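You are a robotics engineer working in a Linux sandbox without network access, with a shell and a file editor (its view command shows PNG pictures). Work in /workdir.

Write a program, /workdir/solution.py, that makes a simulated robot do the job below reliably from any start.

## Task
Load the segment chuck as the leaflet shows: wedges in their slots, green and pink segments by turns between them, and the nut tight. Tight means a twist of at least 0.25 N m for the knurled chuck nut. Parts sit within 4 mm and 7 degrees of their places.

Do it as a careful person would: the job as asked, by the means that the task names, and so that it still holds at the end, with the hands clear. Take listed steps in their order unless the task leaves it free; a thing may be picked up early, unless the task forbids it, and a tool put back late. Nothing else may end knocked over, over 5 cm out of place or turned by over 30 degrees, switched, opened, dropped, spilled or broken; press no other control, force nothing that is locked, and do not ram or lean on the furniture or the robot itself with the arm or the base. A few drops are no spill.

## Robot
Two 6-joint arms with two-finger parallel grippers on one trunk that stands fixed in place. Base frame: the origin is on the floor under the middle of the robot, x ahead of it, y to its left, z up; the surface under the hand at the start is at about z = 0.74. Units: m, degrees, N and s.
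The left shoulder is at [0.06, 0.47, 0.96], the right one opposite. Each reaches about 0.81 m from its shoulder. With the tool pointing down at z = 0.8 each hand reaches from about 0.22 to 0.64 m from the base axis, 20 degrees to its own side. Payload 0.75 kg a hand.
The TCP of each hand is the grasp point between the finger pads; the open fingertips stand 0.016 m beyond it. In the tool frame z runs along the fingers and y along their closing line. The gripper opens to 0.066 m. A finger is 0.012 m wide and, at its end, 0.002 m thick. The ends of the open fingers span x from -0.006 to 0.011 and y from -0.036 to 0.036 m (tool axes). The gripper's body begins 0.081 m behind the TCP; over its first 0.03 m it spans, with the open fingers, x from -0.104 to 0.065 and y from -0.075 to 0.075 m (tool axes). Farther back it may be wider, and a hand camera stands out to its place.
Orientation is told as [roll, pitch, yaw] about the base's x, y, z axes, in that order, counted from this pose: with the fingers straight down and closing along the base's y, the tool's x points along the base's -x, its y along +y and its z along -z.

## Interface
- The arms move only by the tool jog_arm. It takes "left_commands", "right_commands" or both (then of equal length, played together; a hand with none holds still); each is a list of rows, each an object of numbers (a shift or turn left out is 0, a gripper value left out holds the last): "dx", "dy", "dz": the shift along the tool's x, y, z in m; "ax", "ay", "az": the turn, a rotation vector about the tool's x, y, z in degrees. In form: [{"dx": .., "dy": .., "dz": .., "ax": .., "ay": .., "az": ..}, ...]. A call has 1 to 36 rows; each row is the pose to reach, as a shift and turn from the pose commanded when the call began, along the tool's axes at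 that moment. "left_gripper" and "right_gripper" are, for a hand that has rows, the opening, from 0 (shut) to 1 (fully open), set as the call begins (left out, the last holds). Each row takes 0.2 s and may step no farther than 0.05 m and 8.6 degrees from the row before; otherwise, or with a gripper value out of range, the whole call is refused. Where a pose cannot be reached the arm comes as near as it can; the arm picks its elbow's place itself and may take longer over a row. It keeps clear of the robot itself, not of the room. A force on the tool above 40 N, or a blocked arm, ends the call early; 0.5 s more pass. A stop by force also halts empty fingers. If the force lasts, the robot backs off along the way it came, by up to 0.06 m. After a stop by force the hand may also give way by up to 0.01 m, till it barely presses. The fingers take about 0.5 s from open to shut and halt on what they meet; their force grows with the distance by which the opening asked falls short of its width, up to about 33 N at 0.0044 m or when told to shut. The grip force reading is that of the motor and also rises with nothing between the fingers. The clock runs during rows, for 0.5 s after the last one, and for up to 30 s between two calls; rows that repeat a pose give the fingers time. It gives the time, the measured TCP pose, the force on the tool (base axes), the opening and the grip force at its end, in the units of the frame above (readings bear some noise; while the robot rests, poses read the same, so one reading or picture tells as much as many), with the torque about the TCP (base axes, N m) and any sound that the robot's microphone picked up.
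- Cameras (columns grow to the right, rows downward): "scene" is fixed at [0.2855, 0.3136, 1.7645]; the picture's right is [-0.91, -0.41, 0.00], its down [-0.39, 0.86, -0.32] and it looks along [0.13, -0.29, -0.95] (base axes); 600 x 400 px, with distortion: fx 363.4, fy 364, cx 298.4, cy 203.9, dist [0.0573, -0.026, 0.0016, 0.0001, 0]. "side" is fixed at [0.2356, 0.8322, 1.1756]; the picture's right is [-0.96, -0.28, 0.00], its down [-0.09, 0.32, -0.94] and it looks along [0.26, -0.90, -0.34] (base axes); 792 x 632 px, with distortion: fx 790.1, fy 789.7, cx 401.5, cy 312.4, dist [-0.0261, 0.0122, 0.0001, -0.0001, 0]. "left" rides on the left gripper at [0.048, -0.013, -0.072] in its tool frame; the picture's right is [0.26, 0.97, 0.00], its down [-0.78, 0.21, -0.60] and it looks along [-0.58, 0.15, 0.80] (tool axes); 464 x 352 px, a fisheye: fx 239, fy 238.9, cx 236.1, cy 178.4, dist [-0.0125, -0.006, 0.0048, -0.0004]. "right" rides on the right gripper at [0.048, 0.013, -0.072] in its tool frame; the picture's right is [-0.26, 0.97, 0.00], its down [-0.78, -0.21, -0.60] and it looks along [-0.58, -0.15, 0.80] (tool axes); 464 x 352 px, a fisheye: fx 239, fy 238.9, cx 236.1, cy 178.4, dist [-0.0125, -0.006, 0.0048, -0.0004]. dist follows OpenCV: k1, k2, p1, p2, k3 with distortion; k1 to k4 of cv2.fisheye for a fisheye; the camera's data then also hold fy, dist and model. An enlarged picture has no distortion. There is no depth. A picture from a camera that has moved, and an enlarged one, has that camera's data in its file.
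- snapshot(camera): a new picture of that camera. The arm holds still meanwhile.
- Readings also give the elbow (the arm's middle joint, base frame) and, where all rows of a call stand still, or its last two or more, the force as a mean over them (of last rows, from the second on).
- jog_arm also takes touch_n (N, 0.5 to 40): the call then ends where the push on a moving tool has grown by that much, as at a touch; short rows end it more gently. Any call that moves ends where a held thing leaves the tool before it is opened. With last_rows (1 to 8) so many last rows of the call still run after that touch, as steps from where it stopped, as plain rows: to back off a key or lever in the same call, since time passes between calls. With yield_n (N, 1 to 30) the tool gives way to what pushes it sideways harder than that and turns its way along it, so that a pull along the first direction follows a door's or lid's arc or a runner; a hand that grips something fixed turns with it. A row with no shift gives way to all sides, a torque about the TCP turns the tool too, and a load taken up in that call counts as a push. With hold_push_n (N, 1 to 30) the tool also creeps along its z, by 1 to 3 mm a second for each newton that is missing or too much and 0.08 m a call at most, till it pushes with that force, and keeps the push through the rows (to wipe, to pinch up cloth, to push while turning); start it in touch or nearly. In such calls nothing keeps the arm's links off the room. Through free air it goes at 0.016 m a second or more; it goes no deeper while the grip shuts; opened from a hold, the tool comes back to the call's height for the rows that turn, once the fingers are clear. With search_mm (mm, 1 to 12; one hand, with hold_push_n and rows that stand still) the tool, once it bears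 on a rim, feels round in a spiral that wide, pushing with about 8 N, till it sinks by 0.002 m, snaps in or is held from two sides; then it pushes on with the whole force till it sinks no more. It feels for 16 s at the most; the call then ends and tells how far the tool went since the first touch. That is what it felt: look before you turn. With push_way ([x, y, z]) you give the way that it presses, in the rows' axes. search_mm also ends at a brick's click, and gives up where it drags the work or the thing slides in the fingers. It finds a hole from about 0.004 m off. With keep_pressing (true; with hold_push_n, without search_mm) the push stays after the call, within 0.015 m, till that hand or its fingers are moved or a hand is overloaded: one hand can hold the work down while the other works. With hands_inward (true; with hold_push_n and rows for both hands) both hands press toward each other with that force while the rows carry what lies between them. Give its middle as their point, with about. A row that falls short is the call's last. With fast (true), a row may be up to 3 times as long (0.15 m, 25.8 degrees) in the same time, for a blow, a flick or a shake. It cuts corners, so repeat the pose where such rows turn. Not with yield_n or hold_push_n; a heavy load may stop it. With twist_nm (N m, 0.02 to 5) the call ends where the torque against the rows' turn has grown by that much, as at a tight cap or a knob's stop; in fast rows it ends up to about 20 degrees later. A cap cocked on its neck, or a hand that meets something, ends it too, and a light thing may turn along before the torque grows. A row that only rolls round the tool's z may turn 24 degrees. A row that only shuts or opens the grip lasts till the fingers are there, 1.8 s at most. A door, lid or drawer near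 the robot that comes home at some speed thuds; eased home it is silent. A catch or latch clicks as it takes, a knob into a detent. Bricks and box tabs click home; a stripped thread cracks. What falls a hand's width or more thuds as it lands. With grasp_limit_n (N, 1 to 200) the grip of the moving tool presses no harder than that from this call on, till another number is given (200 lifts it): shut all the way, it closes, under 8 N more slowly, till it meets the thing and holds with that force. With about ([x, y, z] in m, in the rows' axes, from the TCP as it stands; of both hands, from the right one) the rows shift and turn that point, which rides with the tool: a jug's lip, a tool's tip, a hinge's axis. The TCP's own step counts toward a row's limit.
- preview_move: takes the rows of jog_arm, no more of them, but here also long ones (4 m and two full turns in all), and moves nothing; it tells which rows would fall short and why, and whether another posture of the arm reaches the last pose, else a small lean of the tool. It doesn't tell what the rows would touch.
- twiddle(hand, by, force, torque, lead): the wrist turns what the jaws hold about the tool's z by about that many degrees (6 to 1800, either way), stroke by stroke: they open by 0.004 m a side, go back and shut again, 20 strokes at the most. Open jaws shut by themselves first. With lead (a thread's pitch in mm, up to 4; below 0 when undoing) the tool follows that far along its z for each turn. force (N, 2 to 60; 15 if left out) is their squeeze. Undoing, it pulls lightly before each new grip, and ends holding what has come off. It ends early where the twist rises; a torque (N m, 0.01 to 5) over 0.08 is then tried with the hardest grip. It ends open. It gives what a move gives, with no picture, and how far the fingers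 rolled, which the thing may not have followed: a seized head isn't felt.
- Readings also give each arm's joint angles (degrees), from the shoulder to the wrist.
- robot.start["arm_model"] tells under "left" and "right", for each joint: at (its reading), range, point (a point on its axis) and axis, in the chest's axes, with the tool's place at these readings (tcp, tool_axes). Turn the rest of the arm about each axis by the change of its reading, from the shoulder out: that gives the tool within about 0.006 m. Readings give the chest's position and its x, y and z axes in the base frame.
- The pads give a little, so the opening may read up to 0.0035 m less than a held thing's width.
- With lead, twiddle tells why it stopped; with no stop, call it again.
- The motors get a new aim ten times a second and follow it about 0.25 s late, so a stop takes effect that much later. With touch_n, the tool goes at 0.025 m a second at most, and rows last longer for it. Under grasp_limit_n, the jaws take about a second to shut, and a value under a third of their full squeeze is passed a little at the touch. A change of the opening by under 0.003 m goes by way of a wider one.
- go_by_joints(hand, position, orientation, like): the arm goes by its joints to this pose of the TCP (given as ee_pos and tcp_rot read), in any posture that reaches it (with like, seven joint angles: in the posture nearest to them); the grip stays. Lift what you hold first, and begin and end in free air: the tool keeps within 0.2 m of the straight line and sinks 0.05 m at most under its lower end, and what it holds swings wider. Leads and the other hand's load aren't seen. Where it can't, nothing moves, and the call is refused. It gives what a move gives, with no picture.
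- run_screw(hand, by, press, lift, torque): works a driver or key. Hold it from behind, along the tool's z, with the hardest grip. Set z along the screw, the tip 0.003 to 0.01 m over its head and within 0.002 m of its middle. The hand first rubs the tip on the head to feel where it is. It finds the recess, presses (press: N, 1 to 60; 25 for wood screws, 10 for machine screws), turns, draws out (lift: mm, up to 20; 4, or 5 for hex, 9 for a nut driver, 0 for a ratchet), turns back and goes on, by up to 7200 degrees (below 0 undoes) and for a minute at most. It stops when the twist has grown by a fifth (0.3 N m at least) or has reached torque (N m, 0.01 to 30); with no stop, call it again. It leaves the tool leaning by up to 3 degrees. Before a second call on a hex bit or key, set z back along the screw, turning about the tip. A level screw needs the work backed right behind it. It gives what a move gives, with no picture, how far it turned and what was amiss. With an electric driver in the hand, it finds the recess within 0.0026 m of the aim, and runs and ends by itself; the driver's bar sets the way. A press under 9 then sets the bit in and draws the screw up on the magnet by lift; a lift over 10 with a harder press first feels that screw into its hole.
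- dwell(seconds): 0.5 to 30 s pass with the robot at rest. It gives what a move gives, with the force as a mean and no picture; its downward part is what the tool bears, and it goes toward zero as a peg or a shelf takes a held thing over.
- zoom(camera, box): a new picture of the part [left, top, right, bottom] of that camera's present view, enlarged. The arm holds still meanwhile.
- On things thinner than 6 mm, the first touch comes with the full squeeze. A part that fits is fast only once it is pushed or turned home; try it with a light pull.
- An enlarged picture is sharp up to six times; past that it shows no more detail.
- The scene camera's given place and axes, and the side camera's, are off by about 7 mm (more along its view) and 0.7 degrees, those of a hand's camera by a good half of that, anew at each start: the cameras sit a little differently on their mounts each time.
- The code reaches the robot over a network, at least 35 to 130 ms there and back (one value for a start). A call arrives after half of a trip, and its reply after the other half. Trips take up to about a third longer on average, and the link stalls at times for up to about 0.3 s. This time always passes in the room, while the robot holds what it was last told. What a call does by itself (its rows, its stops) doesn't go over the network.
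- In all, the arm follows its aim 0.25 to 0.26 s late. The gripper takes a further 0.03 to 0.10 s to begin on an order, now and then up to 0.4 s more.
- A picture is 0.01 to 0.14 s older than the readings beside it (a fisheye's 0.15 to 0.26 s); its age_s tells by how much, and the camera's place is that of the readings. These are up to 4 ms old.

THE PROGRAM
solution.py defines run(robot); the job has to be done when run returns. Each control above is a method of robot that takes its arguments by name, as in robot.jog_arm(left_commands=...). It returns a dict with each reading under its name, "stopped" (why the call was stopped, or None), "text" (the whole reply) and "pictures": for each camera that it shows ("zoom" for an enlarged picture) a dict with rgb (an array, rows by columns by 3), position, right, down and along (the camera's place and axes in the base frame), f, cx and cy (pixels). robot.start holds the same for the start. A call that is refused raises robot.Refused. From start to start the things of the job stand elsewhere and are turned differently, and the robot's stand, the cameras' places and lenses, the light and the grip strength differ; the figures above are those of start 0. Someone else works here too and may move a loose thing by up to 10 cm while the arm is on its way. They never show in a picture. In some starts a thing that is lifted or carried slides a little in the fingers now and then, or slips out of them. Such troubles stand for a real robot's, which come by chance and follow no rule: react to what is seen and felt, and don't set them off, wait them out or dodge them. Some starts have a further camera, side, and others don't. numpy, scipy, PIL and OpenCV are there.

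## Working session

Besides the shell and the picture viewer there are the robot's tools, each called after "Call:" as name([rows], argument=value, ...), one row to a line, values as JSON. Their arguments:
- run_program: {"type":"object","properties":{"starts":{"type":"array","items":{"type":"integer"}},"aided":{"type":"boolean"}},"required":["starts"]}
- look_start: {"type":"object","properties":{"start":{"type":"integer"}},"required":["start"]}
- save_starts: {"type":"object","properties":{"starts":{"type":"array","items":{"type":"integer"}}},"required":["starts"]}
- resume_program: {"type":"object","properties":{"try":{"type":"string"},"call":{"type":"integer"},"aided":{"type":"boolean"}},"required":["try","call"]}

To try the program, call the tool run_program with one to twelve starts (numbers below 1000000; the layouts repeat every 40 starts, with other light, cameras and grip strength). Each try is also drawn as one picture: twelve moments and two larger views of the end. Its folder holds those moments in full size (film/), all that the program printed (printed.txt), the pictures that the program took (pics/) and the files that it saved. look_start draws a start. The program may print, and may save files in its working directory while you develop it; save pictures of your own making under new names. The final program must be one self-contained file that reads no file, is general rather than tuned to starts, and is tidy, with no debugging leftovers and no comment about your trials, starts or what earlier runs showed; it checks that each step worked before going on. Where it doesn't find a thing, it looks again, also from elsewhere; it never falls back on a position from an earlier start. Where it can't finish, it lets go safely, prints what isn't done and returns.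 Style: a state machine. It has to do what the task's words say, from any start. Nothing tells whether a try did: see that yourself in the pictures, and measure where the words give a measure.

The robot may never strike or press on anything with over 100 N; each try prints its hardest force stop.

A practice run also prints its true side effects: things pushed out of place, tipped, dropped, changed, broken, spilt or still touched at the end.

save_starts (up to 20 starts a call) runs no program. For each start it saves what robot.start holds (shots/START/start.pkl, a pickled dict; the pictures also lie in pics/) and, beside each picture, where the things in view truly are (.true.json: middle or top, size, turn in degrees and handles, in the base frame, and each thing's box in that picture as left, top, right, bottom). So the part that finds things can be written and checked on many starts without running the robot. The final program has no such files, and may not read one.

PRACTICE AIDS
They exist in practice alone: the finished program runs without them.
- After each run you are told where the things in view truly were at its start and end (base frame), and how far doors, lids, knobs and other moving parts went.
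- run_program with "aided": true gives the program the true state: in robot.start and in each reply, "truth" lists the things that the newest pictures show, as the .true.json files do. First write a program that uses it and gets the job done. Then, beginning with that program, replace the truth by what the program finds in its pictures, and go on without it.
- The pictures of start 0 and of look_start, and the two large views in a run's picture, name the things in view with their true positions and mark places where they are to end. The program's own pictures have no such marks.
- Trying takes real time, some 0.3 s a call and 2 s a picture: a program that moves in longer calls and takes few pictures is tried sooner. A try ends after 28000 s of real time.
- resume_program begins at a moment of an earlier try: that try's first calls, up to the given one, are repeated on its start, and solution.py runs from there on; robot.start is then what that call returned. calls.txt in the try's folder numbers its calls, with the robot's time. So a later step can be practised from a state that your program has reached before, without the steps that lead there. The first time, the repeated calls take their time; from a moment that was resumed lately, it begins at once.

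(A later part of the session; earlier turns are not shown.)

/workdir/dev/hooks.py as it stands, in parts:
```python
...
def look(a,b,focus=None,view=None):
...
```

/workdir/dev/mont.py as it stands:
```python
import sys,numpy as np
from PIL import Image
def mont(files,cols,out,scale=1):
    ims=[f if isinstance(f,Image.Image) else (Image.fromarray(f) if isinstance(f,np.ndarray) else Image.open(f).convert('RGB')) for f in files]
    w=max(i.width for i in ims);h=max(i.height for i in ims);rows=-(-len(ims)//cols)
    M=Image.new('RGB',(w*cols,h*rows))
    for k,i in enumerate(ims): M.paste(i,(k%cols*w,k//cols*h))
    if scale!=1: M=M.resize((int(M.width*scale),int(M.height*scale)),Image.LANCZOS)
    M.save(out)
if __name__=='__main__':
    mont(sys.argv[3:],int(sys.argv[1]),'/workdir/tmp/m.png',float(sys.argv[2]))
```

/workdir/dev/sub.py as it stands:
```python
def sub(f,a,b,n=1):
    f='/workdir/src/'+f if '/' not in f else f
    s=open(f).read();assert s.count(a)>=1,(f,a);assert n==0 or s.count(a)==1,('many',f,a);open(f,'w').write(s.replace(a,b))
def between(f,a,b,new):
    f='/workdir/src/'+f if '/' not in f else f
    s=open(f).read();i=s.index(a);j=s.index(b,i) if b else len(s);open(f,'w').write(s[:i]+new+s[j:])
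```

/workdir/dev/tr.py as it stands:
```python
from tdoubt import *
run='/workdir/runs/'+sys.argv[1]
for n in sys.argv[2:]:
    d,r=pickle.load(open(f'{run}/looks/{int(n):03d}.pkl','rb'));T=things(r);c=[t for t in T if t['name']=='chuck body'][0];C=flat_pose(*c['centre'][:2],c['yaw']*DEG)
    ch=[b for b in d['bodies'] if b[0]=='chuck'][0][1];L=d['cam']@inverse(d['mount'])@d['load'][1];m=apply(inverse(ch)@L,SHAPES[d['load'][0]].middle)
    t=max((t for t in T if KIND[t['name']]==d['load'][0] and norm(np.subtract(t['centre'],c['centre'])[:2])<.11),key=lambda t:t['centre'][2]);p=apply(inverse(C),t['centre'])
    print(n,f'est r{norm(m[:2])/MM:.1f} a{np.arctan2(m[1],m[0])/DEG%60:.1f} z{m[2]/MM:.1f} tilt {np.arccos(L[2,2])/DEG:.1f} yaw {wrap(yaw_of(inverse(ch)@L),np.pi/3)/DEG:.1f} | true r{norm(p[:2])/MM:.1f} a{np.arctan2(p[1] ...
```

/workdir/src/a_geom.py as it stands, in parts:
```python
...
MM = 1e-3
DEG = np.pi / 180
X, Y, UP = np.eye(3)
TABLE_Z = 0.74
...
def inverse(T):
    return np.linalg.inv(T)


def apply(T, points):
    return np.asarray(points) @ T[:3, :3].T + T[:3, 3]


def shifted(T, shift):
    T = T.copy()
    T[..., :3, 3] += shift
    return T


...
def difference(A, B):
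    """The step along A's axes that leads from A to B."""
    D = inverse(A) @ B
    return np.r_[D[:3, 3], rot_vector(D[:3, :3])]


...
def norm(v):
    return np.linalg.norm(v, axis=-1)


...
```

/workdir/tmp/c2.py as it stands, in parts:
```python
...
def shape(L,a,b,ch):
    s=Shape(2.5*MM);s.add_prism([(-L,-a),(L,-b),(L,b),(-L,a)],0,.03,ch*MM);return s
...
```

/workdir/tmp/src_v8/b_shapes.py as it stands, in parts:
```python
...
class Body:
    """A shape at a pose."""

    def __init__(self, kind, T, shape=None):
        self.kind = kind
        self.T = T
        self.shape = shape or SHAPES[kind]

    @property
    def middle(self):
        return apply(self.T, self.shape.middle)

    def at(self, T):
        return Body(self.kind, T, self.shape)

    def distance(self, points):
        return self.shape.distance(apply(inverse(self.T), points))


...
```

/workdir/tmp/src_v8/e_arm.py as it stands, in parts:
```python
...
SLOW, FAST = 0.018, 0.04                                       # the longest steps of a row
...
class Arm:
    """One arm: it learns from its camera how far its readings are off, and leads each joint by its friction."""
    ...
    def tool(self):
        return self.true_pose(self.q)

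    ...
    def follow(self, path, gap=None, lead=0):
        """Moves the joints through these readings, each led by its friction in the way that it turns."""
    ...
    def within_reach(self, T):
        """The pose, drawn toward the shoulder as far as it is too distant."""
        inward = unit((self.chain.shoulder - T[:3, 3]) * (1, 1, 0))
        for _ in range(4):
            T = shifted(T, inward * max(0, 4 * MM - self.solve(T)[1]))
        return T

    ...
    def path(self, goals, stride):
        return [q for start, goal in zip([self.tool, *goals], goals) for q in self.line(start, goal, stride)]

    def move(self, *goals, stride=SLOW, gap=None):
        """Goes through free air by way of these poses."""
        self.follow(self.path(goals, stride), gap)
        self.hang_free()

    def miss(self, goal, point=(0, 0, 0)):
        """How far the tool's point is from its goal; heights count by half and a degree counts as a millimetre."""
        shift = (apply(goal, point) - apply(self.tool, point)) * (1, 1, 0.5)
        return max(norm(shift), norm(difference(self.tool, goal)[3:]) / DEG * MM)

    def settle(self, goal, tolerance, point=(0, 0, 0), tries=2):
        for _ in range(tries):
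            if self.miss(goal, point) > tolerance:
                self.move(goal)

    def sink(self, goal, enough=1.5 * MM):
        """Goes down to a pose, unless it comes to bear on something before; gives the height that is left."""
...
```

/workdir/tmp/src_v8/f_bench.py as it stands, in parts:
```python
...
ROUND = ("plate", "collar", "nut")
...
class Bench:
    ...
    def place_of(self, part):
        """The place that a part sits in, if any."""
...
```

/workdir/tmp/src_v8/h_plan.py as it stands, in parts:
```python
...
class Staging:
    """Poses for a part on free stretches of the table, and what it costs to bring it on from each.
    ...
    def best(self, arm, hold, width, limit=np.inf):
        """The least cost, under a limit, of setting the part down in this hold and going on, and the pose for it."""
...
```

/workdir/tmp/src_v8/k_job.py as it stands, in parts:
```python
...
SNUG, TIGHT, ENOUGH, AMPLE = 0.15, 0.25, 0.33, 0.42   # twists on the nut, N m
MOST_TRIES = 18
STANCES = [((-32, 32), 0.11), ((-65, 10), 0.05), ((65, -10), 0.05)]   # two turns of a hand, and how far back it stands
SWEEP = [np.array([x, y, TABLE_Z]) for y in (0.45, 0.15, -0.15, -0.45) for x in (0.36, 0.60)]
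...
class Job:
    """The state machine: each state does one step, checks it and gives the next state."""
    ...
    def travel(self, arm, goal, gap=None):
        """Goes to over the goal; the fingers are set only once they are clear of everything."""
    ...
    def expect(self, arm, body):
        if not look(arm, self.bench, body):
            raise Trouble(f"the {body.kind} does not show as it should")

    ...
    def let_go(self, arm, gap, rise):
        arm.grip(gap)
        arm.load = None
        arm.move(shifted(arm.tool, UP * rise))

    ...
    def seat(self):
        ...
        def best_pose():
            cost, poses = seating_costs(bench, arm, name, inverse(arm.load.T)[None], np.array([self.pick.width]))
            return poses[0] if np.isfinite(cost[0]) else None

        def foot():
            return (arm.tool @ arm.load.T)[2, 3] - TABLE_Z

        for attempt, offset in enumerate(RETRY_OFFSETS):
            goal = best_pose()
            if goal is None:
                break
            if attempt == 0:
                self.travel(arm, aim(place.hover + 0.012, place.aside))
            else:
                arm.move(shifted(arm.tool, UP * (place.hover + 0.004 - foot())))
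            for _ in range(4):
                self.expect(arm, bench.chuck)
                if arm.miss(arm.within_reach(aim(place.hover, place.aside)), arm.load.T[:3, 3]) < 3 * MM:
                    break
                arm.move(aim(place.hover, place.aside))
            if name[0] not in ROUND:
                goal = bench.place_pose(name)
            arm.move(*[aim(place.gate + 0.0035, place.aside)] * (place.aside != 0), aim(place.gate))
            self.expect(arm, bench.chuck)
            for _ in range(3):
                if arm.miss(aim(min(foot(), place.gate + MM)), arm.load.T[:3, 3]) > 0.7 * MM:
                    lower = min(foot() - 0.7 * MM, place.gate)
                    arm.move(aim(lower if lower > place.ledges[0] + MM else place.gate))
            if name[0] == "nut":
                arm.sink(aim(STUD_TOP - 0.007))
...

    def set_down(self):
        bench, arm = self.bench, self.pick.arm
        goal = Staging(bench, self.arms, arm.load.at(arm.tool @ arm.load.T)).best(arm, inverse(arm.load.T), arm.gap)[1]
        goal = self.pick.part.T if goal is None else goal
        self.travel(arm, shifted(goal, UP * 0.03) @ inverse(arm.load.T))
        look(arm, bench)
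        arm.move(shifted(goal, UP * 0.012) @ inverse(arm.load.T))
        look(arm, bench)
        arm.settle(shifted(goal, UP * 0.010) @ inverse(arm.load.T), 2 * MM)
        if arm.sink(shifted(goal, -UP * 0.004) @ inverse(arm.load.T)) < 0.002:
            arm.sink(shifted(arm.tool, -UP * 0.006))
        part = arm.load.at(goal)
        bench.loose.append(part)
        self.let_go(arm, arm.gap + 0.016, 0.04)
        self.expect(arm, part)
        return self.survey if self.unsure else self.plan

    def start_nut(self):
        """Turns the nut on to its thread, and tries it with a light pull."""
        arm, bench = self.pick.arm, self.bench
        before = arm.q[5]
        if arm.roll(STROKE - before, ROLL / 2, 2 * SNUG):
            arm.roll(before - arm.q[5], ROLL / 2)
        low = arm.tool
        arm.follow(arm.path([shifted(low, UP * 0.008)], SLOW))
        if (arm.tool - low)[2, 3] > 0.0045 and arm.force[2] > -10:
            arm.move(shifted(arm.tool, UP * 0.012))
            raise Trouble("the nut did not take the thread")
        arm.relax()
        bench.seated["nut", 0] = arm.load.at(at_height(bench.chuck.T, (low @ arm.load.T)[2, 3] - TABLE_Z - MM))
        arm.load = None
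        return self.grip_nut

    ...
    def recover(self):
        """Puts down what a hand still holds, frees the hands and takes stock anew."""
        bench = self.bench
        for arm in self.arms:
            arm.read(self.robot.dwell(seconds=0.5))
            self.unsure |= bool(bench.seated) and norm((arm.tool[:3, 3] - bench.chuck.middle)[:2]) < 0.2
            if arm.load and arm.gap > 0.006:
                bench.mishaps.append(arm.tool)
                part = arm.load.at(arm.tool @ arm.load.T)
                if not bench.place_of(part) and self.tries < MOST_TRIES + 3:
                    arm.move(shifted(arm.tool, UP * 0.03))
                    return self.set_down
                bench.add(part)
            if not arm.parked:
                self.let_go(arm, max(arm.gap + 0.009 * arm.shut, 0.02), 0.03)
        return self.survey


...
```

View /workdir/runs/027_start310/film.png

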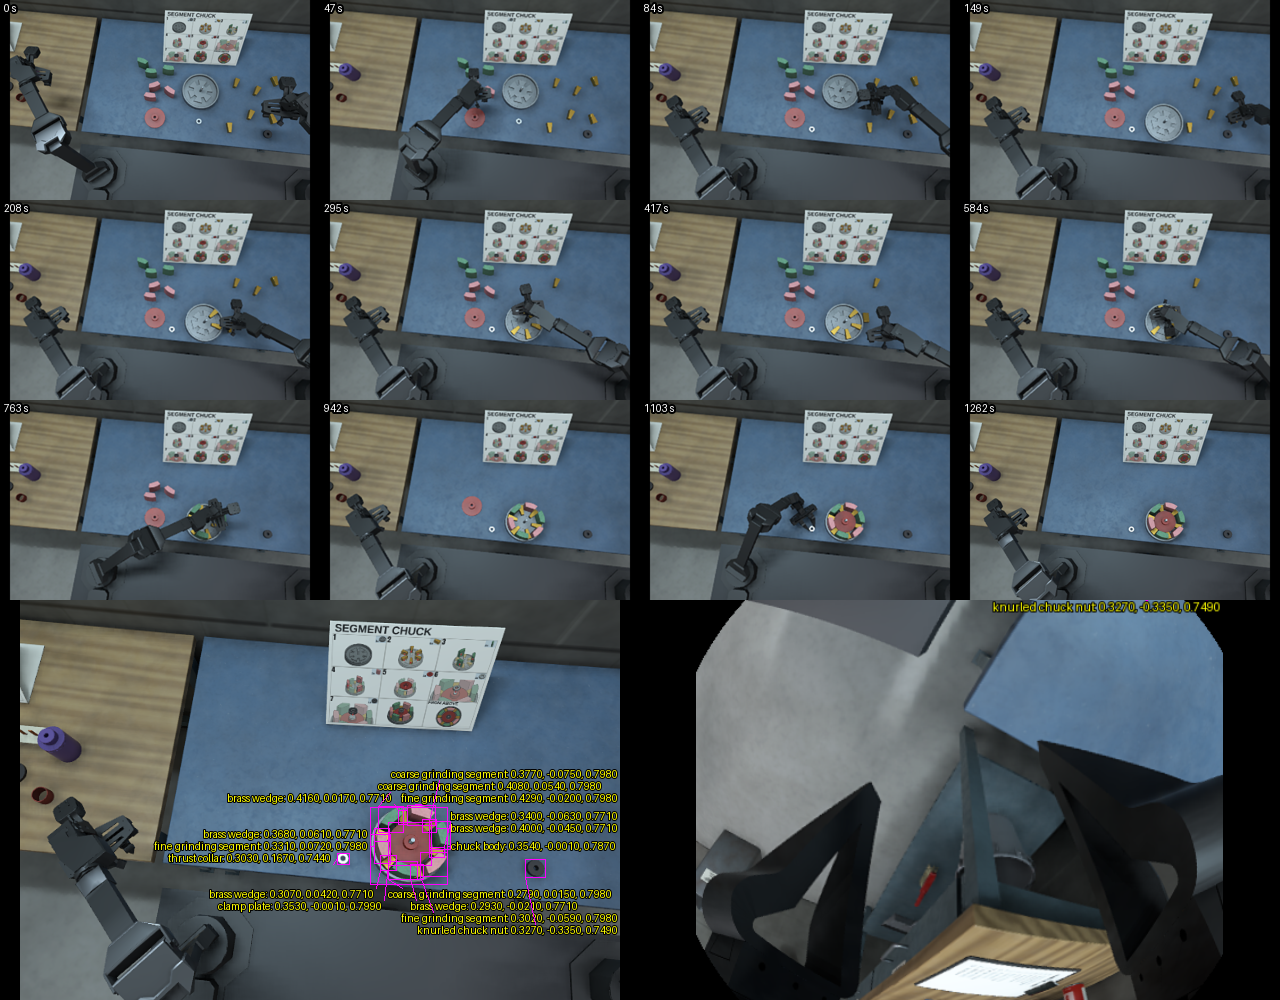

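```bash
cd /workdir/runs/027_start310 && awk '$2>985' calls.txt | awk '{printf "%s:%s:%s ", $1,$2,substr($4,1,4)}' | cut -c1-2600; echo; ls pics | grep png | tail -32 | tr '\n' ' '; ls film
```

```text
623:985.2:jog_ 624:987.4:jog_ 625:989.5:jog_ 626:991.5:jog_ 627:991.5:snap 628:994.4:jog_ 629:999.0:jog_ 630:999.0:snap 631:1001.5:jog_ 632:1001.5:snap 633:1003.0:jog_ 634:1003.1:snap 635:1004.7:jog_ 636:1006.2:jog_ 637:1007.9:jog_ 638:1012.8:jog_ 639:1012.9:snap 640:1014.8:jog_ 641:1014.9:snap 642:1016.8:jog_ 643:1016.9:snap 644:1018.1:jog_ 645:1019.5:jog_ 646:1020.7:jog_ 647:1022.4:jog_ 648:1024.4:jog_ 649:1024.4:snap 650:1027.6:jog_ 651:1027.6:snap 652:1029.5:jog_ 653:1029.6:snap 654:1031.5:jog_ 655:1031.5:snap 656:1033.4:jog_ 657:1035.3:jog_ 658:1036.4:dwel 659:1038.4:jog_ 660:1043.1:jog_ 661:1043.2:snap 662:1046.4:jog_ 663:1046.5:snap 664:1048.0:jog_ 665:1049.1:jog_ 666:1050.3:jog_ 667:1051.4:dwel 668:1053.4:jog_ 669:1055.0:jog_ 670:1055.0:snap 671:1057.2:jog_ 672:1057.2:snap 673:1058.7:jog_ 674:1059.8:jog_ 675:1061.0:jog_ 676:1062.0:dwel 677:1064.0:jog_ 678:1065.6:jog_ 679:1065.6:snap 680:1067.7:jog_ 681:1067.8:snap 682:1069.2:jog_ 683:1070.4:jog_ 684:1071.6:jog_ 685:1072.7:dwel 686:1074.6:jog_ 687:1076.1:jog_ 688:1076.2:snap 689:1078.3:jog_ 690:1078.3:snap 691:1079.7:jog_ 692:1080.9:jog_ 693:1082.2:jog_ 694:1083.2:dwel 695:1085.2:jog_ 696:1086.9:jog_ 697:1087.0:snap 698:1089.0:jog_ 699:1089.1:snap 700:1090.5:jog_ 701:1091.6:jog_ 702:1092.9:jog_ 703:1093.9:dwel 704:1095.9:jog_ 705:1097.4:jog_ 706:1097.4:snap 707:1099.5:jog_ 708:1099.5:snap 709:1100.9:jog_ 710:1102.1:jog_ 711:1103.2:jog_ 712:1104.3:dwel 713:1106.2:jog_ 714:1107.8:jog_ 715:1107.8:snap 716:1109.9:jog_ 717:1110.0:snap 718:1111.3:jog_ 719:1112.5:jog_ 720:1113.7:jog_ 721:1114.7:dwel 722:1116.7:jog_ 723:1118.2:jog_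 724:1118.2:snap 725:1120.3:jog_ 726:1120.4:snap 727:1121.8:jog_ 728:1122.9:jog_ 729:1124.2:jog_ 730:1125.2:dwel 731:1127.2:jog_ 732:1128.8:jog_ 733:1128.9:snap 734:1131.0:jog_ 735:1131.0:snap 736:1132.4:jog_ 737:1133.5:jog_ 738:1134.7:jog_ 739:1135.8:dwel 740:1137.7:jog_ 741:1139.2:jog_ 742:1139.2:snap 743:1141.3:jog_ 744:1141.4:snap 745:1143.0:jog_ 746:1144.1:jog_ 747:1145.3:jog_ 748:1146.4:dwel 749:1148.3:jog_ 750:1149.8:jog_ 751:1149.8:snap 752:1151.9:jog_ 753:1152.0:snap 754:1153.4:jog_ 755:1154.5:jog_ 756:1155.6:jog_ 757:1156.6:dwel 758:1158.6:jog_ 759:1160.0:jog_ 760:1160.1:snap 761:1162.2:jog_ 762:1162.2:snap 763:1163.6:jog_ 764:1164.8:jog_ 765:1166.0:jog_ 766:1167.1:dwel 767:1169.0:jog_ 768:1170.5:jog_ 769:1170.5:snap 770:1172.6:jog_ 771:1172.7:snap 772:1174.0:jog_ 773:1175.2:jog_ 774:1176.4:jog_ 775:1177.5:dwel 776:1179.4:jog_ 777:1180.9:jog_ 778:1180.9:snap 779:1183.0:jog_ 780:1183.1:snap 781:1184.5:jog_ 782:1185.6:jog_ 783:1186.9:jog_ 784:1188.0:dwel 785:1189.9:jog_ 

791_left.png 798_left.png 800_left.png 807_left.png 809_left.png 816_left.png 819_left.png 826_left.png 828_left.png 835_left.png 837_left.png 844_left.png 846_left.png 853_left.png 855_left.png 862_left.png 864_left.png 871_left.png 874_left.png 881_left.png 883_left.png 890_left.png 892_left.png 901_zoom.png 902_zoom.png 903_zoom.png 904_zoom.png 905_zoom.png 906_zoom.png 907_zoom.png 908_zoom.png 909_zoom.png 00_0s.png
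01_47s.png
02_84s.png
03_149s.png
04_208s.png
05_295s.png
06_417s.png
07_584s.png
08_763s.png
09_942s.png
10_1103s.png
11_1262s.png
```

```bash
cd /workdir/runs/027_start310 && ls pics | grep png | awk -F_ '$1>675 && $1<725' | tr '\n' ' '; cd pics; python3 /workdir/dev/mont.py 3 1 $(ls | grep png | awk -F_ '$1>=683 && $1<712' | head -9); python3 - <<'E'
import json,glob
for f in sorted(glob.glob('*.json')):
    n=int(f.split('_')[0])
    if 683<=n<712:
        d=json.load(open(f));print(f,[round(x,3) for x in d['position']],[round(x,2) for x in d['along']],[round(x,2) for x in d['right']])
E
```

```text
680_left.png 684_left.png 686_left.png 688_left.png 693_left.png 695_left.png 697_left.png 703_left.png 705_left.png 707_left.png 709_left.png 715_left.png 717_left.png 684_left.json [0.294, 0.146, 0.981] [0.14, 0.29, -0.95] [-0.81, 0.59, 0.06]
686_left.json [0.296, 0.15, 0.862] [0.14, 0.3, -0.94] [-0.78, 0.62, 0.08]
688_left.json [0.3, 0.148, 0.861] [0.15, 0.3, -0.94] [-0.81, 0.59, 0.06]
693_left.json [0.378, -0.012, 0.962] [-0.18, 0.35, -0.92] [-0.96, -0.27, 0.09]
695_left.json [0.373, -0.016, 0.952] [-0.19, 0.31, -0.93] [-0.96, -0.27, 0.1]
697_left.json [0.369, -0.011, 0.943] [-0.17, 0.28, -0.95] [-0.96, -0.26, 0.09]
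703_left.json [0.368, -0.012, 0.955] [-0.15, 0.26, -0.95] [-0.97, -0.24, 0.09]
705_left.json [0.374, 0.037, 0.953] [-0.15, -0.24, -0.96] [-0.96, -0.2, 0.2]
707_left.json [0.373, 0.044, 0.947] [-0.14, -0.32, -0.94] [-0.96, -0.18, 0.21]
709_left.json [0.374, 0.045, 0.936] [-0.14, -0.32, -0.94] [-0.96, -0.18, 0.21]
```

View /workdir/tmp/m.png

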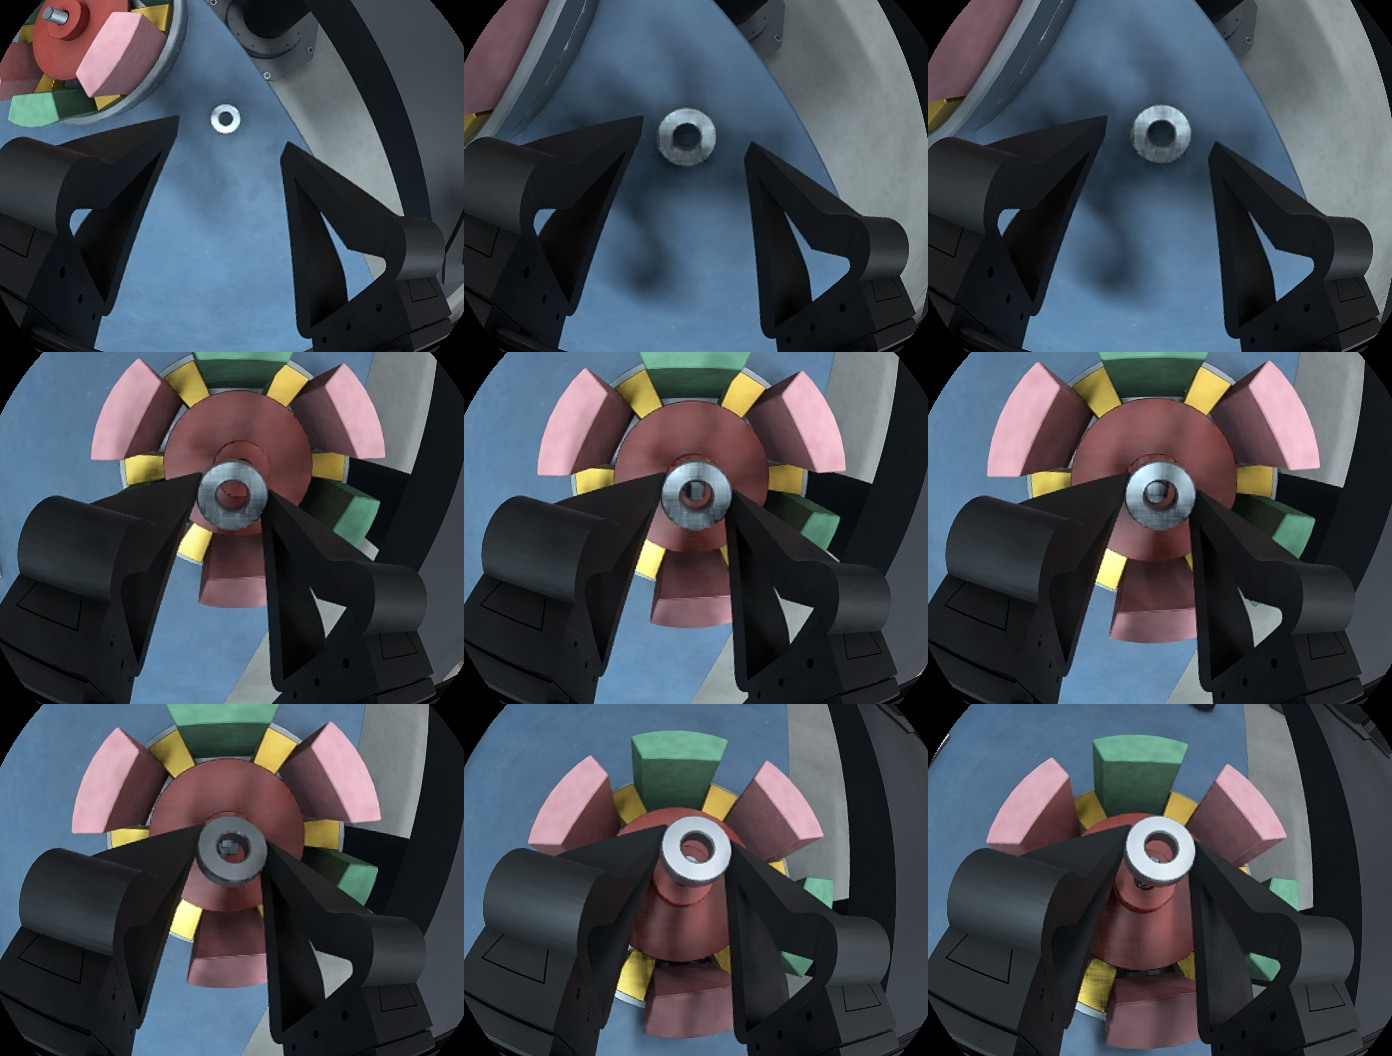

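```bash
cd /workdir/runs/027_start310/pics; python3 /workdir/dev/mont.py 3 1 715_left.png 717_left.png $(ls | grep png | awk -F_ '$1>=718' | head -2) 890_left.png 892_left.png; python3 - <<'E'
import json,glob
for f in sorted(glob.glob('*left.json')):
    n=int(f.split('_')[0])
    if 712<=n<740 or n>885:
        d=json.load(open(f));print(f,[round(x,3) for x in d['position']],[round(x,2) for x in d['along']],[round(x,2) for x in d['right']])
E
tail -32 ../calls.txt | awk '{printf "%s:%s:%s ", $1,$2,substr($4,1,4)}'
```

```text
715_left.json [0.342, 0.188, 0.971] [-0.35, -0.13, -0.93] [-0.74, 0.65, 0.19]
717_left.json [0.346, 0.184, 0.854] [-0.33, -0.12, -0.94] [-0.74, 0.65, 0.18]
725_left.json [0.346, 0.185, 0.88] [-0.33, -0.11, -0.94] [-0.75, 0.64, 0.19]
727_left.json [0.346, 0.187, 0.854] [-0.33, -0.12, -0.94] [-0.75, 0.64, 0.18]
734_left.json [0.348, 0.187, 0.879] [-0.34, -0.11, -0.93] [-0.75, 0.63, 0.19]
736_left.json [0.345, 0.186, 0.854] [-0.33, -0.12, -0.94] [-0.75, 0.64, 0.18]
890_left.json [0.348, 0.186, 0.881] [-0.33, -0.12, -0.94] [-0.74, 0.64, 0.18]
892_left.json [0.347, 0.186, 0.854] [-0.33, -0.12, -0.94] [-0.75, 0.64, 0.18]
820:1229.9:dwel 821:1231.8:jog_ 822:1233.3:jog_ 823:1233.4:snap 824:1235.5:jog_ 825:1235.5:snap 826:1236.9:jog_ 827:1238.1:jog_ 828:1239.4:jog_ 829:1240.4:dwel 830:1242.4:jog_ 831:1243.7:jog_ 832:1243.7:snap 833:1245.8:jog_ 834:1245.9:snap 835:1247.4:jog_ 836:1248.5:jog_ 837:1249.7:jog_ 838:1250.7:dwel 839:1252.0:jog_ 840:1254.0:jog_ 841:1255.0:dwel 842:1260.8:jog_ 843:1260.9:zoom 844:1261.0:zoom 845:1261.2:zoom 846:1261.3:zoom 847:1261.5:zoom 848:1261.7:zoom 849:1261.8:zoom 850:1262.0:zoom 851:1262.1:zoom 
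```

View /workdir/tmp/m.png

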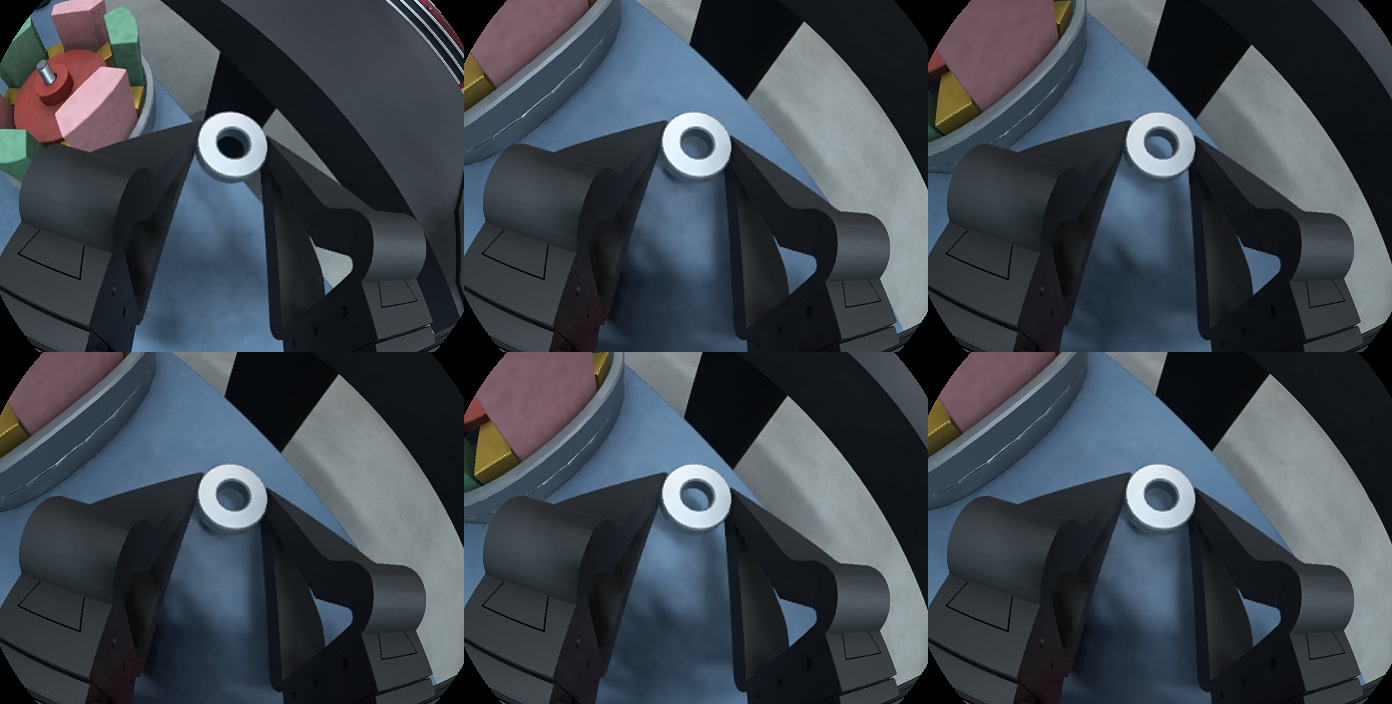

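```bash
cd /workdir && sed -n 553,602p runs/026_start267/out.txt | cut -c1-175 | sed -E 's/ dq \[[^]]*\] eq \[[^]]*\]//; s/ ch0.*$//'; cd dev; python3 tr.py 026_start267 $(sed -n 564,602p ../runs/026_start267/out.txt | grep -o "look [0-9]*" | cut -d' ' -f2)
```

```text
== take t=768.4 c528 ('right', 'collar', array([ 0.6 , -0.08]), ('collar', 0), 'lean', 24, 'w', np.float64(0.03), 'cost', np.float64(5.6))
    mv c530 45r to [229.9 633.6 241.4] err [-0.2 -5.  -9.2] F [-0.7, -1.8, -1.4] g 45.0
    mv c531 22r to [596.8 -76.8 138.9] err [0.4 4.2 5.3] F [-6.5, -4.7, -0.3] g 47.7
  look 133 c532 r  cam [-0.2  0.1 -1.6  0.2  0.   0. ] co0.96/108 0.2s
    mv c533 8r to [593.8 -80.2  37.6] err [-0.4  1.7  1.6] F [-1.0, -0.9, 1.4] g 47.7
  look 134 c534 r  cam [-0.6 -0.1 -1.6  0.2  0.3  0.2] co0.84/104 0.2s
    mv c535 3r to [594.2 -83.   34.1] err [ 0.3 -1.2 -2.1] F [5.8, 4.4, -2.4] g 47.7
    mv c536 5r to [595.2 -81.1  19.3] err [1.3 0.8 2.6] F [-5.4, -3.9, 2.8] g 47.7
    mv c537 3r to [595.5 -80.9  18.9] err [1.6 0.9 3.5] F [0.7, 0.5, 7.2] g 47.5
    mv c538 2r to [594.4 -81.4  18.9] err [0.4 0.4 2.2] F [-4.7, -3.3, 3.3] g 47.5
    mv c540 6r to [594.2 -84.   34.9] err [-2.  -1.7 -5.9] F [4.1, 2.9, -2.6] g 27.9 foot 15.8
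== seat t=795.0 c540 
    mv c541 20r to [353.   -7.6 143.4] err [ 2.2 -0.2  3.7] F [4.2, 3.7, -1.4] g 27.9 foot 12
  look 135 c542 r load 0.78 [ 0.   1.   0.1 -0.  -0.1 -0. ] cam [-1.5  1.3  1.8  0.3  0.5 -0. ]
    mv c543 5r to [350.2  -8.2 129.8] err [-1.4 -0.4  0.9] F [-2.4, -2.7, -0.9] g 27.9 foot 110.9
  look 136 c544 r load 0.83 [ 0.   0.   0.   0.   0.1 -0.1] cam [-0.5  0.6  0.3  0.1 -0.   0.1]
    mv c545 5r to [350.8  -6.7 118.5] err [-0.8  1.1  0.6] F [0.6, -0.7, 1.1] g 27.9 foot 99.6
  look 137 c546 r load 0.78 [ 0.3  0.1  0.3  0.1 -1.7 -0. ] SLID cam [ 0.   0.6 -0.4  0.1  0.1 -0.1]
    mv c547 3r to [351.7  -8.2 117. ] err [-0.3 -0.5 -0.7] F [-2.9, -3.4, 0.4] g 27.9 foot 98.3
    mv c548 4r to [353.4  -6.4 111.6] err [1.4 1.3 5.4] F [-0.4, -0.5, 5.0] g 27.9 foot 93.0
    mv c549 6r to [352.7  -7.4 130.9] err [-0.7 -1.  -1.7] F [0.5, 0.3, -2.6] g 27.9 foot 112.3
  look 138 c550 r load 0.81 [ 0.2 -0.1  0.3  0.4 -1.5 -0.2] SLID cam [-0.2  0.   1.2  0.1  0.2  0.1]
    mv c551 5r to [352.1  -6.5 119.2] err [0.1 0.9 1.6] F [-1.9, -3.3, 0.0] g 27.9 foot 100.7
  look 139 c552 r load 0.79 [ 0.1  0.   0.1 -0.1 -0.   0. ] cam [-0.3  0.5 -0.6  0.1  0.1 -0.1]
    mv c553 2r to [352.   -6.9 118.2] err [-0.   0.6  0.8] F [-1.8, -1.8, 0.3] g 27.9 foot 99.8
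    mv c554 5r to [353.8  -4.9 111.3] err [1.7 2.6 5.3] F [0.8, -0.1, 4.7] g 27.9 foot 92.9
    mv c555 6r to [354.6  -5.5 130.5] err [ 0.8 -0.7 -1.9] F [1.2, 0.6, -2.8] g 27.9 foot 112.1
  look 140 c556 r load 0.81 [ 0.  -0.1 -0.1  0.1  0.1 -0. ] cam [-0.5  0.7  0.3  0.2  0.  -0.2]
    mv c557 5r to [352.2  -5.5 120.2] err [0.3 0.9 2.7] F [-1.6, -0.9, 0.5] g 27.9 foot 101.8
  look 141 c558 r load 0.81 [-0.1  0.1 -0.  -0.1 -0.1  0. ] cam [ 0.1  0.2 -0.7  0.2  0.2  0. ]
    mv c559 3r to [352.3  -6.3 118. ] err [0.4 0.2 0.5] F [-1.2, -2.0, 0.9] g 27.9 foot 99.5
    mv c560 5r to [353.8  -4.9 111.8] err [1.8 1.6 5.8] F [-1.1, -1.5, 6.4] g 27.9 foot 93.3
    mv c561 6r to [353.8  -5.  130.5] err [-0.1 -0.2 -2. ] F [0.2, -0.3, -2.2] g 27.9 foot 112.0
  look 142 c562 r load 0.81 [-0.  0. -0. -0. -0. -0.] cam [-0.4  0.8  1.1 -0.  -0.  -0.1]
    mv c563 5r to [353.5  -7.2 120.7] err [0.5 0.6 3.2] F [0.1, 1.3, 1.5] g 27.9 foot 102.2
  look 143 c564 r load 0.80 [ 0.1 -0.1  0.   0.   0.   0. ] cam [ 0.1 -0.4 -0.3  0.   0.  -0. ]
    mv c565 3r to [354.3  -6.8 118.7] err [1.4 1.  1.2] F [0.2, -0.6, -0.2] g 27.9 foot 100.2
    mv c566 2r to [353.7  -8.  118.1] err [ 0.9 -0.2  0.6] F [1.5, 3.0, -0.6] g 27.9 foot 99.5
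    mv c567 2r to [352.7  -8.2 117. ] err [-0.1 -0.4 -0.3] F [2.1, 2.7, -0.8] g 27.9 foot 98.5
    mv c568 4r to [354.   -6.1 111.2] err [1.2 1.6 5.1] F [0.7, -1.4, 6.1] g 27.9 foot 92.7
    mv c569 6r to [354.6  -7.1 129.5] err [ 0.5 -1.1 -3. ] F [0.1, 0.4, -2.7] g 27.9 foot 111.0
  look 144 c570 r load 0.80 [ 0.  -0.  -0.   0.1  0.1 -0. ] cam [-0.6  0.9  0.6  0.2  0.1 -0. ]
    mv c571 5r to [352.1  -7.1 120.5] err [0.7 0.7 3. ] F [0.5, 0.3, 0.9] g 27.9 foot 102.0
  look 145 c572 r load 0.82 [ 0.  -0.1  0.1 -0.  -0.   0. ] cam [ 0.  -0.1 -0.3  0.1  0.1  0. ]
    mv c573 3r to [352.   -6.8 119.7] err [0.8 1.  2.2] F [0.2, 0.4, 0.3] g 27.9 foot 101.2
    mv c574 2r to [350.7  -7.2 117.6] err [-0.5  0.7  0.1] F [-0.1, -0.7, 0.9] g 27.9 foot 99.2
    mv c575 2r to [349.8  -8.2 115.7] err [-1.4 -0.3 -1.3] F [-0.8, -2.1, -0.2] g 27.9 foot 97.2
    mv c576 4r to [350.9  -7.3 109.9] err [-0.4  0.5  3.9] F [-1.0, -3.3, 9.0] g 27.9 foot 91.4
    mv c577 6r to [349.1  -8.8 129.4] err [-1.9 -1.6 -3.1] F [-0.4, 0.3, -2.2] g 27.9 foot 110.9
== set_down t=839.3 c577 
135 est r2.2 a10.4 z129.2 tilt 0.7 yaw -0.0 | true r2.0 a25.0 z130.0 tilt 1 yaw -9 foot [0.865, 0.874]
136 est r1.4 a42.5 z115.6 tilt 0.3 yaw 0.3 | true r0.0 a0.0 z117.0 tilt 0 yaw -8 foot [0.853, 0.862]
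137 est r1.3 a29.9 z104.3 tilt 0.2 yaw 0.2 | true r2.2 a28.4 z106.0 tilt 0 yaw -8 foot [0.841, 0.85]
138 est r1.0 a53.0 z117.0 tilt 0.3 yaw -0.2 | true r3.2 a43.4 z118.0 tilt 1 yaw -9 foot [0.853, 0.863]
139 est r1.0 a46.5 z105.4 tilt 0.2 yaw -0.1 | true r2.8 a10.0 z107.0 tilt 3 yaw -8 foot [0.841, 0.852]
140 est r3.4 a1.5 z116.8 tilt 0.4 yaw -0.0 | true r5.0 a1.9 z118.0 tilt 3 yaw -8 foot [0.852, 0.863]
141 est r2.1 a45.2 z106.5 tilt 0.6 yaw 0.0 | true r4.2 a10.0 z107.0 tilt 3 yaw -9 foot [0.841, 0.852]
142 est r3.1 a19.6 z116.7 tilt 0.2 yaw 0.0 | true r4.2 a10.0 z117.0 tilt 3 yaw -9 foot [0.851, 0.862]
143 est r1.5 a38.4 z106.9 tilt 0.4 yaw 0.2 | true r4.5 a51.6 z108.0 tilt 3 yaw -8 foot [0.842, 0.853]
144 est r2.7 a31.5 z115.7 tilt 0.0 yaw -0.3 | true r4.5 a51.6 z116.0 tilt 3 yaw -9 foot [0.851, 0.862]
145 est r0.5 a26.6 z106.7 tilt 0.4 yaw -0.1 | true r3.6 a58.7 z108.0 tilt 3 yaw -9 foot [0.842, 0.853]
```

```bash
cd /workdir && for r in runs/026_*; do echo "## $r $(grep "== take" $r/out.txt | grep collar | tail -1 | grep -o "lean', [0-9]*")"; awk '/== take/{c=($0~/collar/)} /== seat/{s=c} /== (plan|set_down|recover)/{s=0} s' $r/out.txt | grep -E "mv|home" | tail -5 | sed -E 's/ dq \[[^]]*\] eq \[[^]]*\]//; s/to \[[^]]*\]//' | cut -c1-120; done
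```

```text
## runs/026_start244 lean', 0
    mv c591 2r  err [-0.2  0.5  1.2] F [-0.2, 0.2, -0.1] g 28.8 foot 100.2
    mv c592 5r  err [-0.9  0.3 -1.6] F [-2.0, -1.8, 0.6] g 28.8 foot 86.0
    mv c593 5r  err [0.7 1.3 5.2] F [0.4, -1.0, 10.0] g 28.8 foot 73.5
  home True [-1.4 -0.7  1.2 -0.3  0.  -0. ]
    mv c595 7r  err [-0.5 -1.6 -3. ] F [0.6, 0.5, -1.9] g 37.8
## runs/026_start245 lean', 8
    mv c520 2r  err [-0.6  0.2 -2.4] F [2.2, 3.5, -0.5] g 27.7 foot 95.4
    mv c521 4r  err [0.1 0.1 0.6] F [0.3, 0.7, 0.9] g 27.7 foot 88.1
    mv c522 6r  err [0.6 1.1 4.9] F [-0.5, -1.2, 6.8] g 27.7 foot 73.2
  home True [-0.9  1.2  0.9  0.4  0.3  0.1]
    mv c524 7r  err [-0.8 -1.1 -3.4] F [0.5, -0.3, -1.7] g 36.8
## runs/026_start255 lean', 16
    mv c477 2r  err [0.7 0.3 0.6] F [3.0, 4.6, -1.9] g 28.5 foot 96.1
    mv c478 4r  err [0.6 1.6 1.6] F [0.7, 1.1, 1.4] g 28.5 foot 89.1
    mv c479 6r  err [0.3 0.3 4.7] F [-1.9, -2.0, 9.5] g 28.5 foot 73.0
  home True [-2.2  0.   0.7 -0.1  0.2  0.1]
    mv c481 7r  err [-1.3 -0.1 -1.5] F [0.1, 1.5, -1.6] g 37.4
## runs/026_start259 lean', 32
    mv c424 5r  err [0.2 0.7 0.4] F [0.1, 0.4, 1.3] g 28.4 foot 99.4
    mv c426 5r  err [0.2 0.8 0.4] F [1.0, -0.5, 1.9] g 28.4 foot 88.0
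    mv c427 6r  err [0.4 0.6 4.8] F [-2.3, -2.6, 6.7] g 28.4 foot 73.2
  home True [ 0.7  1.7  0.9  0.3 -0.2  0.2]
    mv c429 7r  err [-0.2 -1.2 -1.3] F [0.1, 0.4, -2.4] g 37.3
## runs/026_start265 lean', 0
    mv c440 2r  err [ 0.3 -0.4 -0.6] F [0.2, 1.3, -1.0] g 28.7 foot 97.7
    mv c441 4r  err [0.2 1.2 0.7] F [0.7, 0.4, 0.8] g 28.7 foot 88.2
    mv c442 6r  err [-0.1 -0.2  5.3] F [-0.3, -1.7, 8.2] g 28.7 foot 73.6
  home True [-0.5 -1.   1.3 -0.3  0.4  0.2]
    mv c444 7r  err [-0.3 -0.3 -1.8] F [0.6, 0.9, -2.2] g 37.8
## runs/026_start267 lean', 0
    mv c618 1r  err [ 0.1 -0.6  0. ] F [-2.3, -3.2, 0.1] g 28.6 foot 95.9
    mv c619 4r  err [-0.6 -0.5  0.6] F [-0.7, 0.0, 1.4] g 28.6 foot 88.1
    mv c620 6r  err [0.3 0.4 4.2] F [-1.8, -2.1, 8.1] g 28.6 foot 72.6
  home True [ 0.2  0.2  0.3 -0.   0.1 -0. ]
    mv c622 7r  err [-0.2 -0.  -3.3] F [0.5, 0.9, -1.5] g 37.7
## runs/026_start271 lean', 8
    mv c603 2r  err [-0.  -0.5  0.1] F [-3.5, -4.5, -1.1] g 28.5 foot 97.3
    mv c604 4r  err [0.8 0.7 0.6] F [0.0, 0.8, 2.1] g 28.5 foot 88.1
    mv c605 6r  err [0.6 0.6 5.1] F [-1.5, -3.6, 8.4] g 28.4 foot 73.4
  home True [-0.1  2.   1.1  0.2  0.   0.4]
    mv c607 7r  err [-0.5  0.1 -3.6] F [0.3, 0.1, -1.9] g 37.8
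## runs/026_start272 lean', 8
    mv c391 5r  err [-0.1  0.3  0.3] F [0.4, 0.9, 0.5] g 28.8 foot 99.3
    mv c393 5r  err [ 0.1 -0.  -0.5] F [0.5, -0.5, 0.6] g 28.8 foot 87.0
    mv c394 5r  err [ 0.4 -0.1  3.7] F [-0.4, -2.5, 7.4] g 28.8 foot 72.0
  home True [ 0.1 -0.4 -0.3  0.  -0.1  0.4]
    mv c396 7r  err [-0.5 -0.  -1.5] F [0.8, 1.3, -1.0] g 37.8
## runs/026_start273 lean', 8
    mv c543 2r  err [-0.1  0.6  0.2] F [2.8, 5.5, -1.1] g 27.7 foot 96.4
    mv c544 4r  err [ 0.  -0.6  1.7] F [0.6, 1.1, 0.6] g 27.7 foot 89.2
    mv c545 6r  err [0.2 0.7 3.5] F [0.5, 0.5, 9.3] g 27.7 foot 71.8
  home True [-0.3  0.  -0.5 -0.1  0.2  0.3]
    mv c547 7r  err [-1.1  0.4 -2.7] F [1.1, 1.0, -1.7] g 36.6
## runs/026_start275 lean', 0
    mv c466 5r  err [-0.4  0.9  0.2] F [1.3, 0.0, 2.0] g 27.8 foot 99.2
    mv c468 5r  err [-0.4  0.4  0.3] F [0.2, 0.4, 1.0] g 27.8 foot 87.8
    mv c469 6r  err [ 0.1 -0.2  3.8] F [0.3, -1.2, 9.2] g 27.8 foot 72.1
  home True [-0.3  0.2 -0.2 -0.1  0.1  0. ]
    mv c471 7r  err [-0.5 -0.3 -3.6] F [1.1, 0.1, -2.5] g 36.4
## runs/026_start277 lean', 24
    mv c583 2r  err [ 0.2 -0.1 -0.9] F [3.3, 4.4, -1.6] g 27.8 foot 98.1
    mv c584 4r  err [-0.1 -0.1  1.5] F [0.6, 0.4, 0.5] g 27.8 foot 89.1
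    mv c585 6r  err [1.2 1.5 6.2] F [-2.7, -3.8, 7.8] g 27.8 foot 74.5
  home True [ 1.8  0.5  2.2  0.1 -0.4  0.2]
    mv c587 7r  err [-2.2 -1.2 -2.4] F [0.0, 0.1, -2.4] g 36.7
## runs/026_start278 lean', 16
    mv c452 2r  err [ 0.2  0.5 -0.2] F [-2.8, -4.6, 0.6] g 27.7 foot 96.1
    mv c453 4r  err [-0.   0.   0.1] F [0.9, -0.8, 0.7] g 27.7 foot 87.7
    mv c454 5r  err [0.6 1.2 4.8] F [-1.1, -1.3, 7.8] g 27.7 foot 73.2
  home True [ 1.4  0.4  0.9 -0.1 -0.3 -0. ]
    mv c456 7r  err [ 0.2 -1.  -1.8] F [0.6, 1.1, -1.8] g 36.5
```

```bash
cd /workdir && python3 - <<'E'
import sys;sys.path.insert(0,'dev')
from sub import *
sub('k_job.py','''MOST_TRIES = 18
''','''MOST_SWIVEL = 15 * DEG                  # a part that has turned farther in the fingers is taken anew
MOST_TRIES = 18
''')
sub('k_job.py','''                arm.move(aim(place.hover, place.aside))
            if name[0] not in ROUND:
''','''                if swivel() < MOST_SWIVEL:
                    arm.move(aim(place.hover, place.aside))
            if swivel() > MOST_SWIVEL or best_pose() is None:
                break
            if name[0] not in ROUND:
''')
sub('k_job.py','''            return (arm.tool @ arm.load.T)[2, 3] - TABLE_Z

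''','''            return (arm.tool @ arm.load.T)[2, 3] - TABLE_Z

        def swivel():
            return norm(difference(inverse(self.pick.tool), arm.load.T)[3:])

''')
between('k_job.py','    def set_down(self):','    def start_nut','''    def set_down(self):
        """Stands the held part on a free spot. If this hold allows none, the hand returns to where it took the part."""
        bench, arm = self.bench, self.pick.arm
        staging = Staging(bench, self.arms, arm.load.at(arm.tool @ arm.load.T))
        goal = landing = staging.best(arm, inverse(arm.load.T), arm.gap)[1]
        if goal is None:
            goal = self.pick.part.T
            landing = goal @ self.pick.tool @ arm.load.T
            landing = shifted(landing, UP * (self.pick.part.bottom - arm.load.at(landing).bottom))

        def aim(height):
            return shifted(landing, UP * height) @ inverse(arm.load.T)

        self.travel(arm, aim(0.03))
        look(arm, bench)
        arm.move(aim(0.012))
        look(arm, bench)
        arm.settle(aim(0.010), 2 * MM)
        if arm.sink(aim(-0.004)) < 0.002:
            arm.sink(shifted(arm.tool, -UP * 0.006))
        part = arm.load.at(goal)
        bench.loose.append(part)
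        self.let_go(arm, arm.gap + 0.016, 0.04)
        self.expect(arm, part)
        return self.survey if self.unsure else self.plan

''')
sub('b_shapes.py','''    def at(self, T):
        return Body''','''    @property
    def bottom(self):
        return apply(self.T, self.shape.corners)[:, 2].min()

    def at(self, T):
        return Body''')
sub('k_job.py','''                if not bench.place_of(part) and self.tries < MOST_TRIES + 3:''','''                if part.bottom > TABLE_Z + 0.003 and not bench.place_of(part) and self.tries < MOST_TRIES + 3:''')
E
grep -n "SLID" runs/02[56]_*/out.txt | grep -o "load [0-9.]* \[[^]]*\]" | tr -d '[]' | awk '{a=$7<0?-$7:$7; if(a>6) print}' | head -20; cat dev/r1.py; cat dev/drops.py
```

```text
load 0.89   5.7  -1.5   3.3  -1.9 -11.7  -0.2
load 0.71  7.9  0.6  1.8  0.2 -7.1  0.3
load 0.79 -1.5 -0.1  0.4  1.5 11.1  0.8
RESUME={398:'/workdir/runs/018_start218/states/281_plan.pkl'}
LIMIT=430
def _p(s):
    s.unsure=np.True_;Job.plan=Job.rest;return s.survey
Job.plan=_p
LIMIT=2300
import random as _random
_D=dict(n=0,rng=None,done=set())
_travel0=Job.travel
def _travel1(s,arm,goal,gap=None):
    if _D['rng'] is None: _D['rng']=_random.Random(int(abs(s.robot.start['left_ee_pos'][0])*1e4))
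    g=_D['rng'];key=len(s.bench.seated)
    if arm.load and key not in _D['done']:
        _D['done'].add(key)
        if g.random()<DROP_P.get(arm.load.kind,0):
            for o in s.arms:
                if o is not arm: s.park(o)
            P=arm.path(route(arm,s.bench,goal),FAST);k=g.randrange(2,len(P))
            arm.follow(P[:k]);T=arm.tool@arm.load.T
            print(f'DROP {arm.load.kind} row {k}/{len(P)} foot {(T[2,3]-.74)*1e3:.0f} r {norm((T-s.bench.chuck.T)[:2,3])*1e3:.0f}')
            arm.follow((P[k:k+2]),arm.gap+.012);arm.grip(0);arm.grip(0)
            raise Trouble('dropped')
    return _travel0(s,arm,goal,gap)
Job.travel=_travel1
DROP_P=dict(wedge=.3,green=.3,pink=.3,plate=.4,collar=.4,nut=.4)
```

```bash
cd /workdir && python3 - <<'E'
import sys;sys.path.insert(0,'dev')
from sub import *
sub('k_job.py','''                if arm.miss(arm.within_reach(aim(place.hover, place.aside)), arm.load.T[:3, 3]) < 3 * MM:
                    break
                if swivel() < MOST_SWIVEL:
                    arm.move(aim(place.hover, place.aside))
''','''                hover = aim(place.hover, place.aside)
                if swivel() > MOST_SWIVEL or arm.miss(arm.within_reach(hover), arm.load.T[:3, 3]) < 3 * MM:
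                    break
                arm.move(hover)
''')
E
ls runs/026_start267/states | sort -n | tail -12 | tr '\n' ' '; grep -n "^540 \|^541 " runs/026_start267/calls.txt
cat > dev/r1.py <<'E'
RESUME={795:'/workdir/runs/026_start267/states/540_seat.pkl'}
LIMIT=1000
_seat0=Job.seat;_best0=Staging.best;_sink0=Arm.sink;_X=dict(n=0)
def _sink1(a,goal,enough=1.5*MM):
    if _X['n']==0 and a.load:
        _X['n']=1
        a.move(shifted(a.tool,a.tool[:3,0]*(1,1,0)*0.004))
        a.follow(a.path([shifted(a.tool,-UP*0.022)],SLOW));return 0.01
    return _sink0(a,goal,enough)
Arm.sink=_sink1
def _best1(s,*x,**k):
    r=_best0(s,*x,**k)
    if _X['n']==1: _X['n']=2;print('  best was',r[0]);return np.inf,None
    return r
Staging.best=_best1
E
python3 dev/build.py r1
```

```text
505_seat.pkl 528_plan.pkl 540_seat.pkl 577_set_down.pkl 587_survey.pkl 601_plan.pkl 609_seat.pkl 623_plan.pkl 631_seat.pkl 640_start_nut.pkl 697_survey.pkl 712_plan.pkl 540:540 795.0 s jog_arm
541:541 799.7 s jog_arm
2393 lines
```

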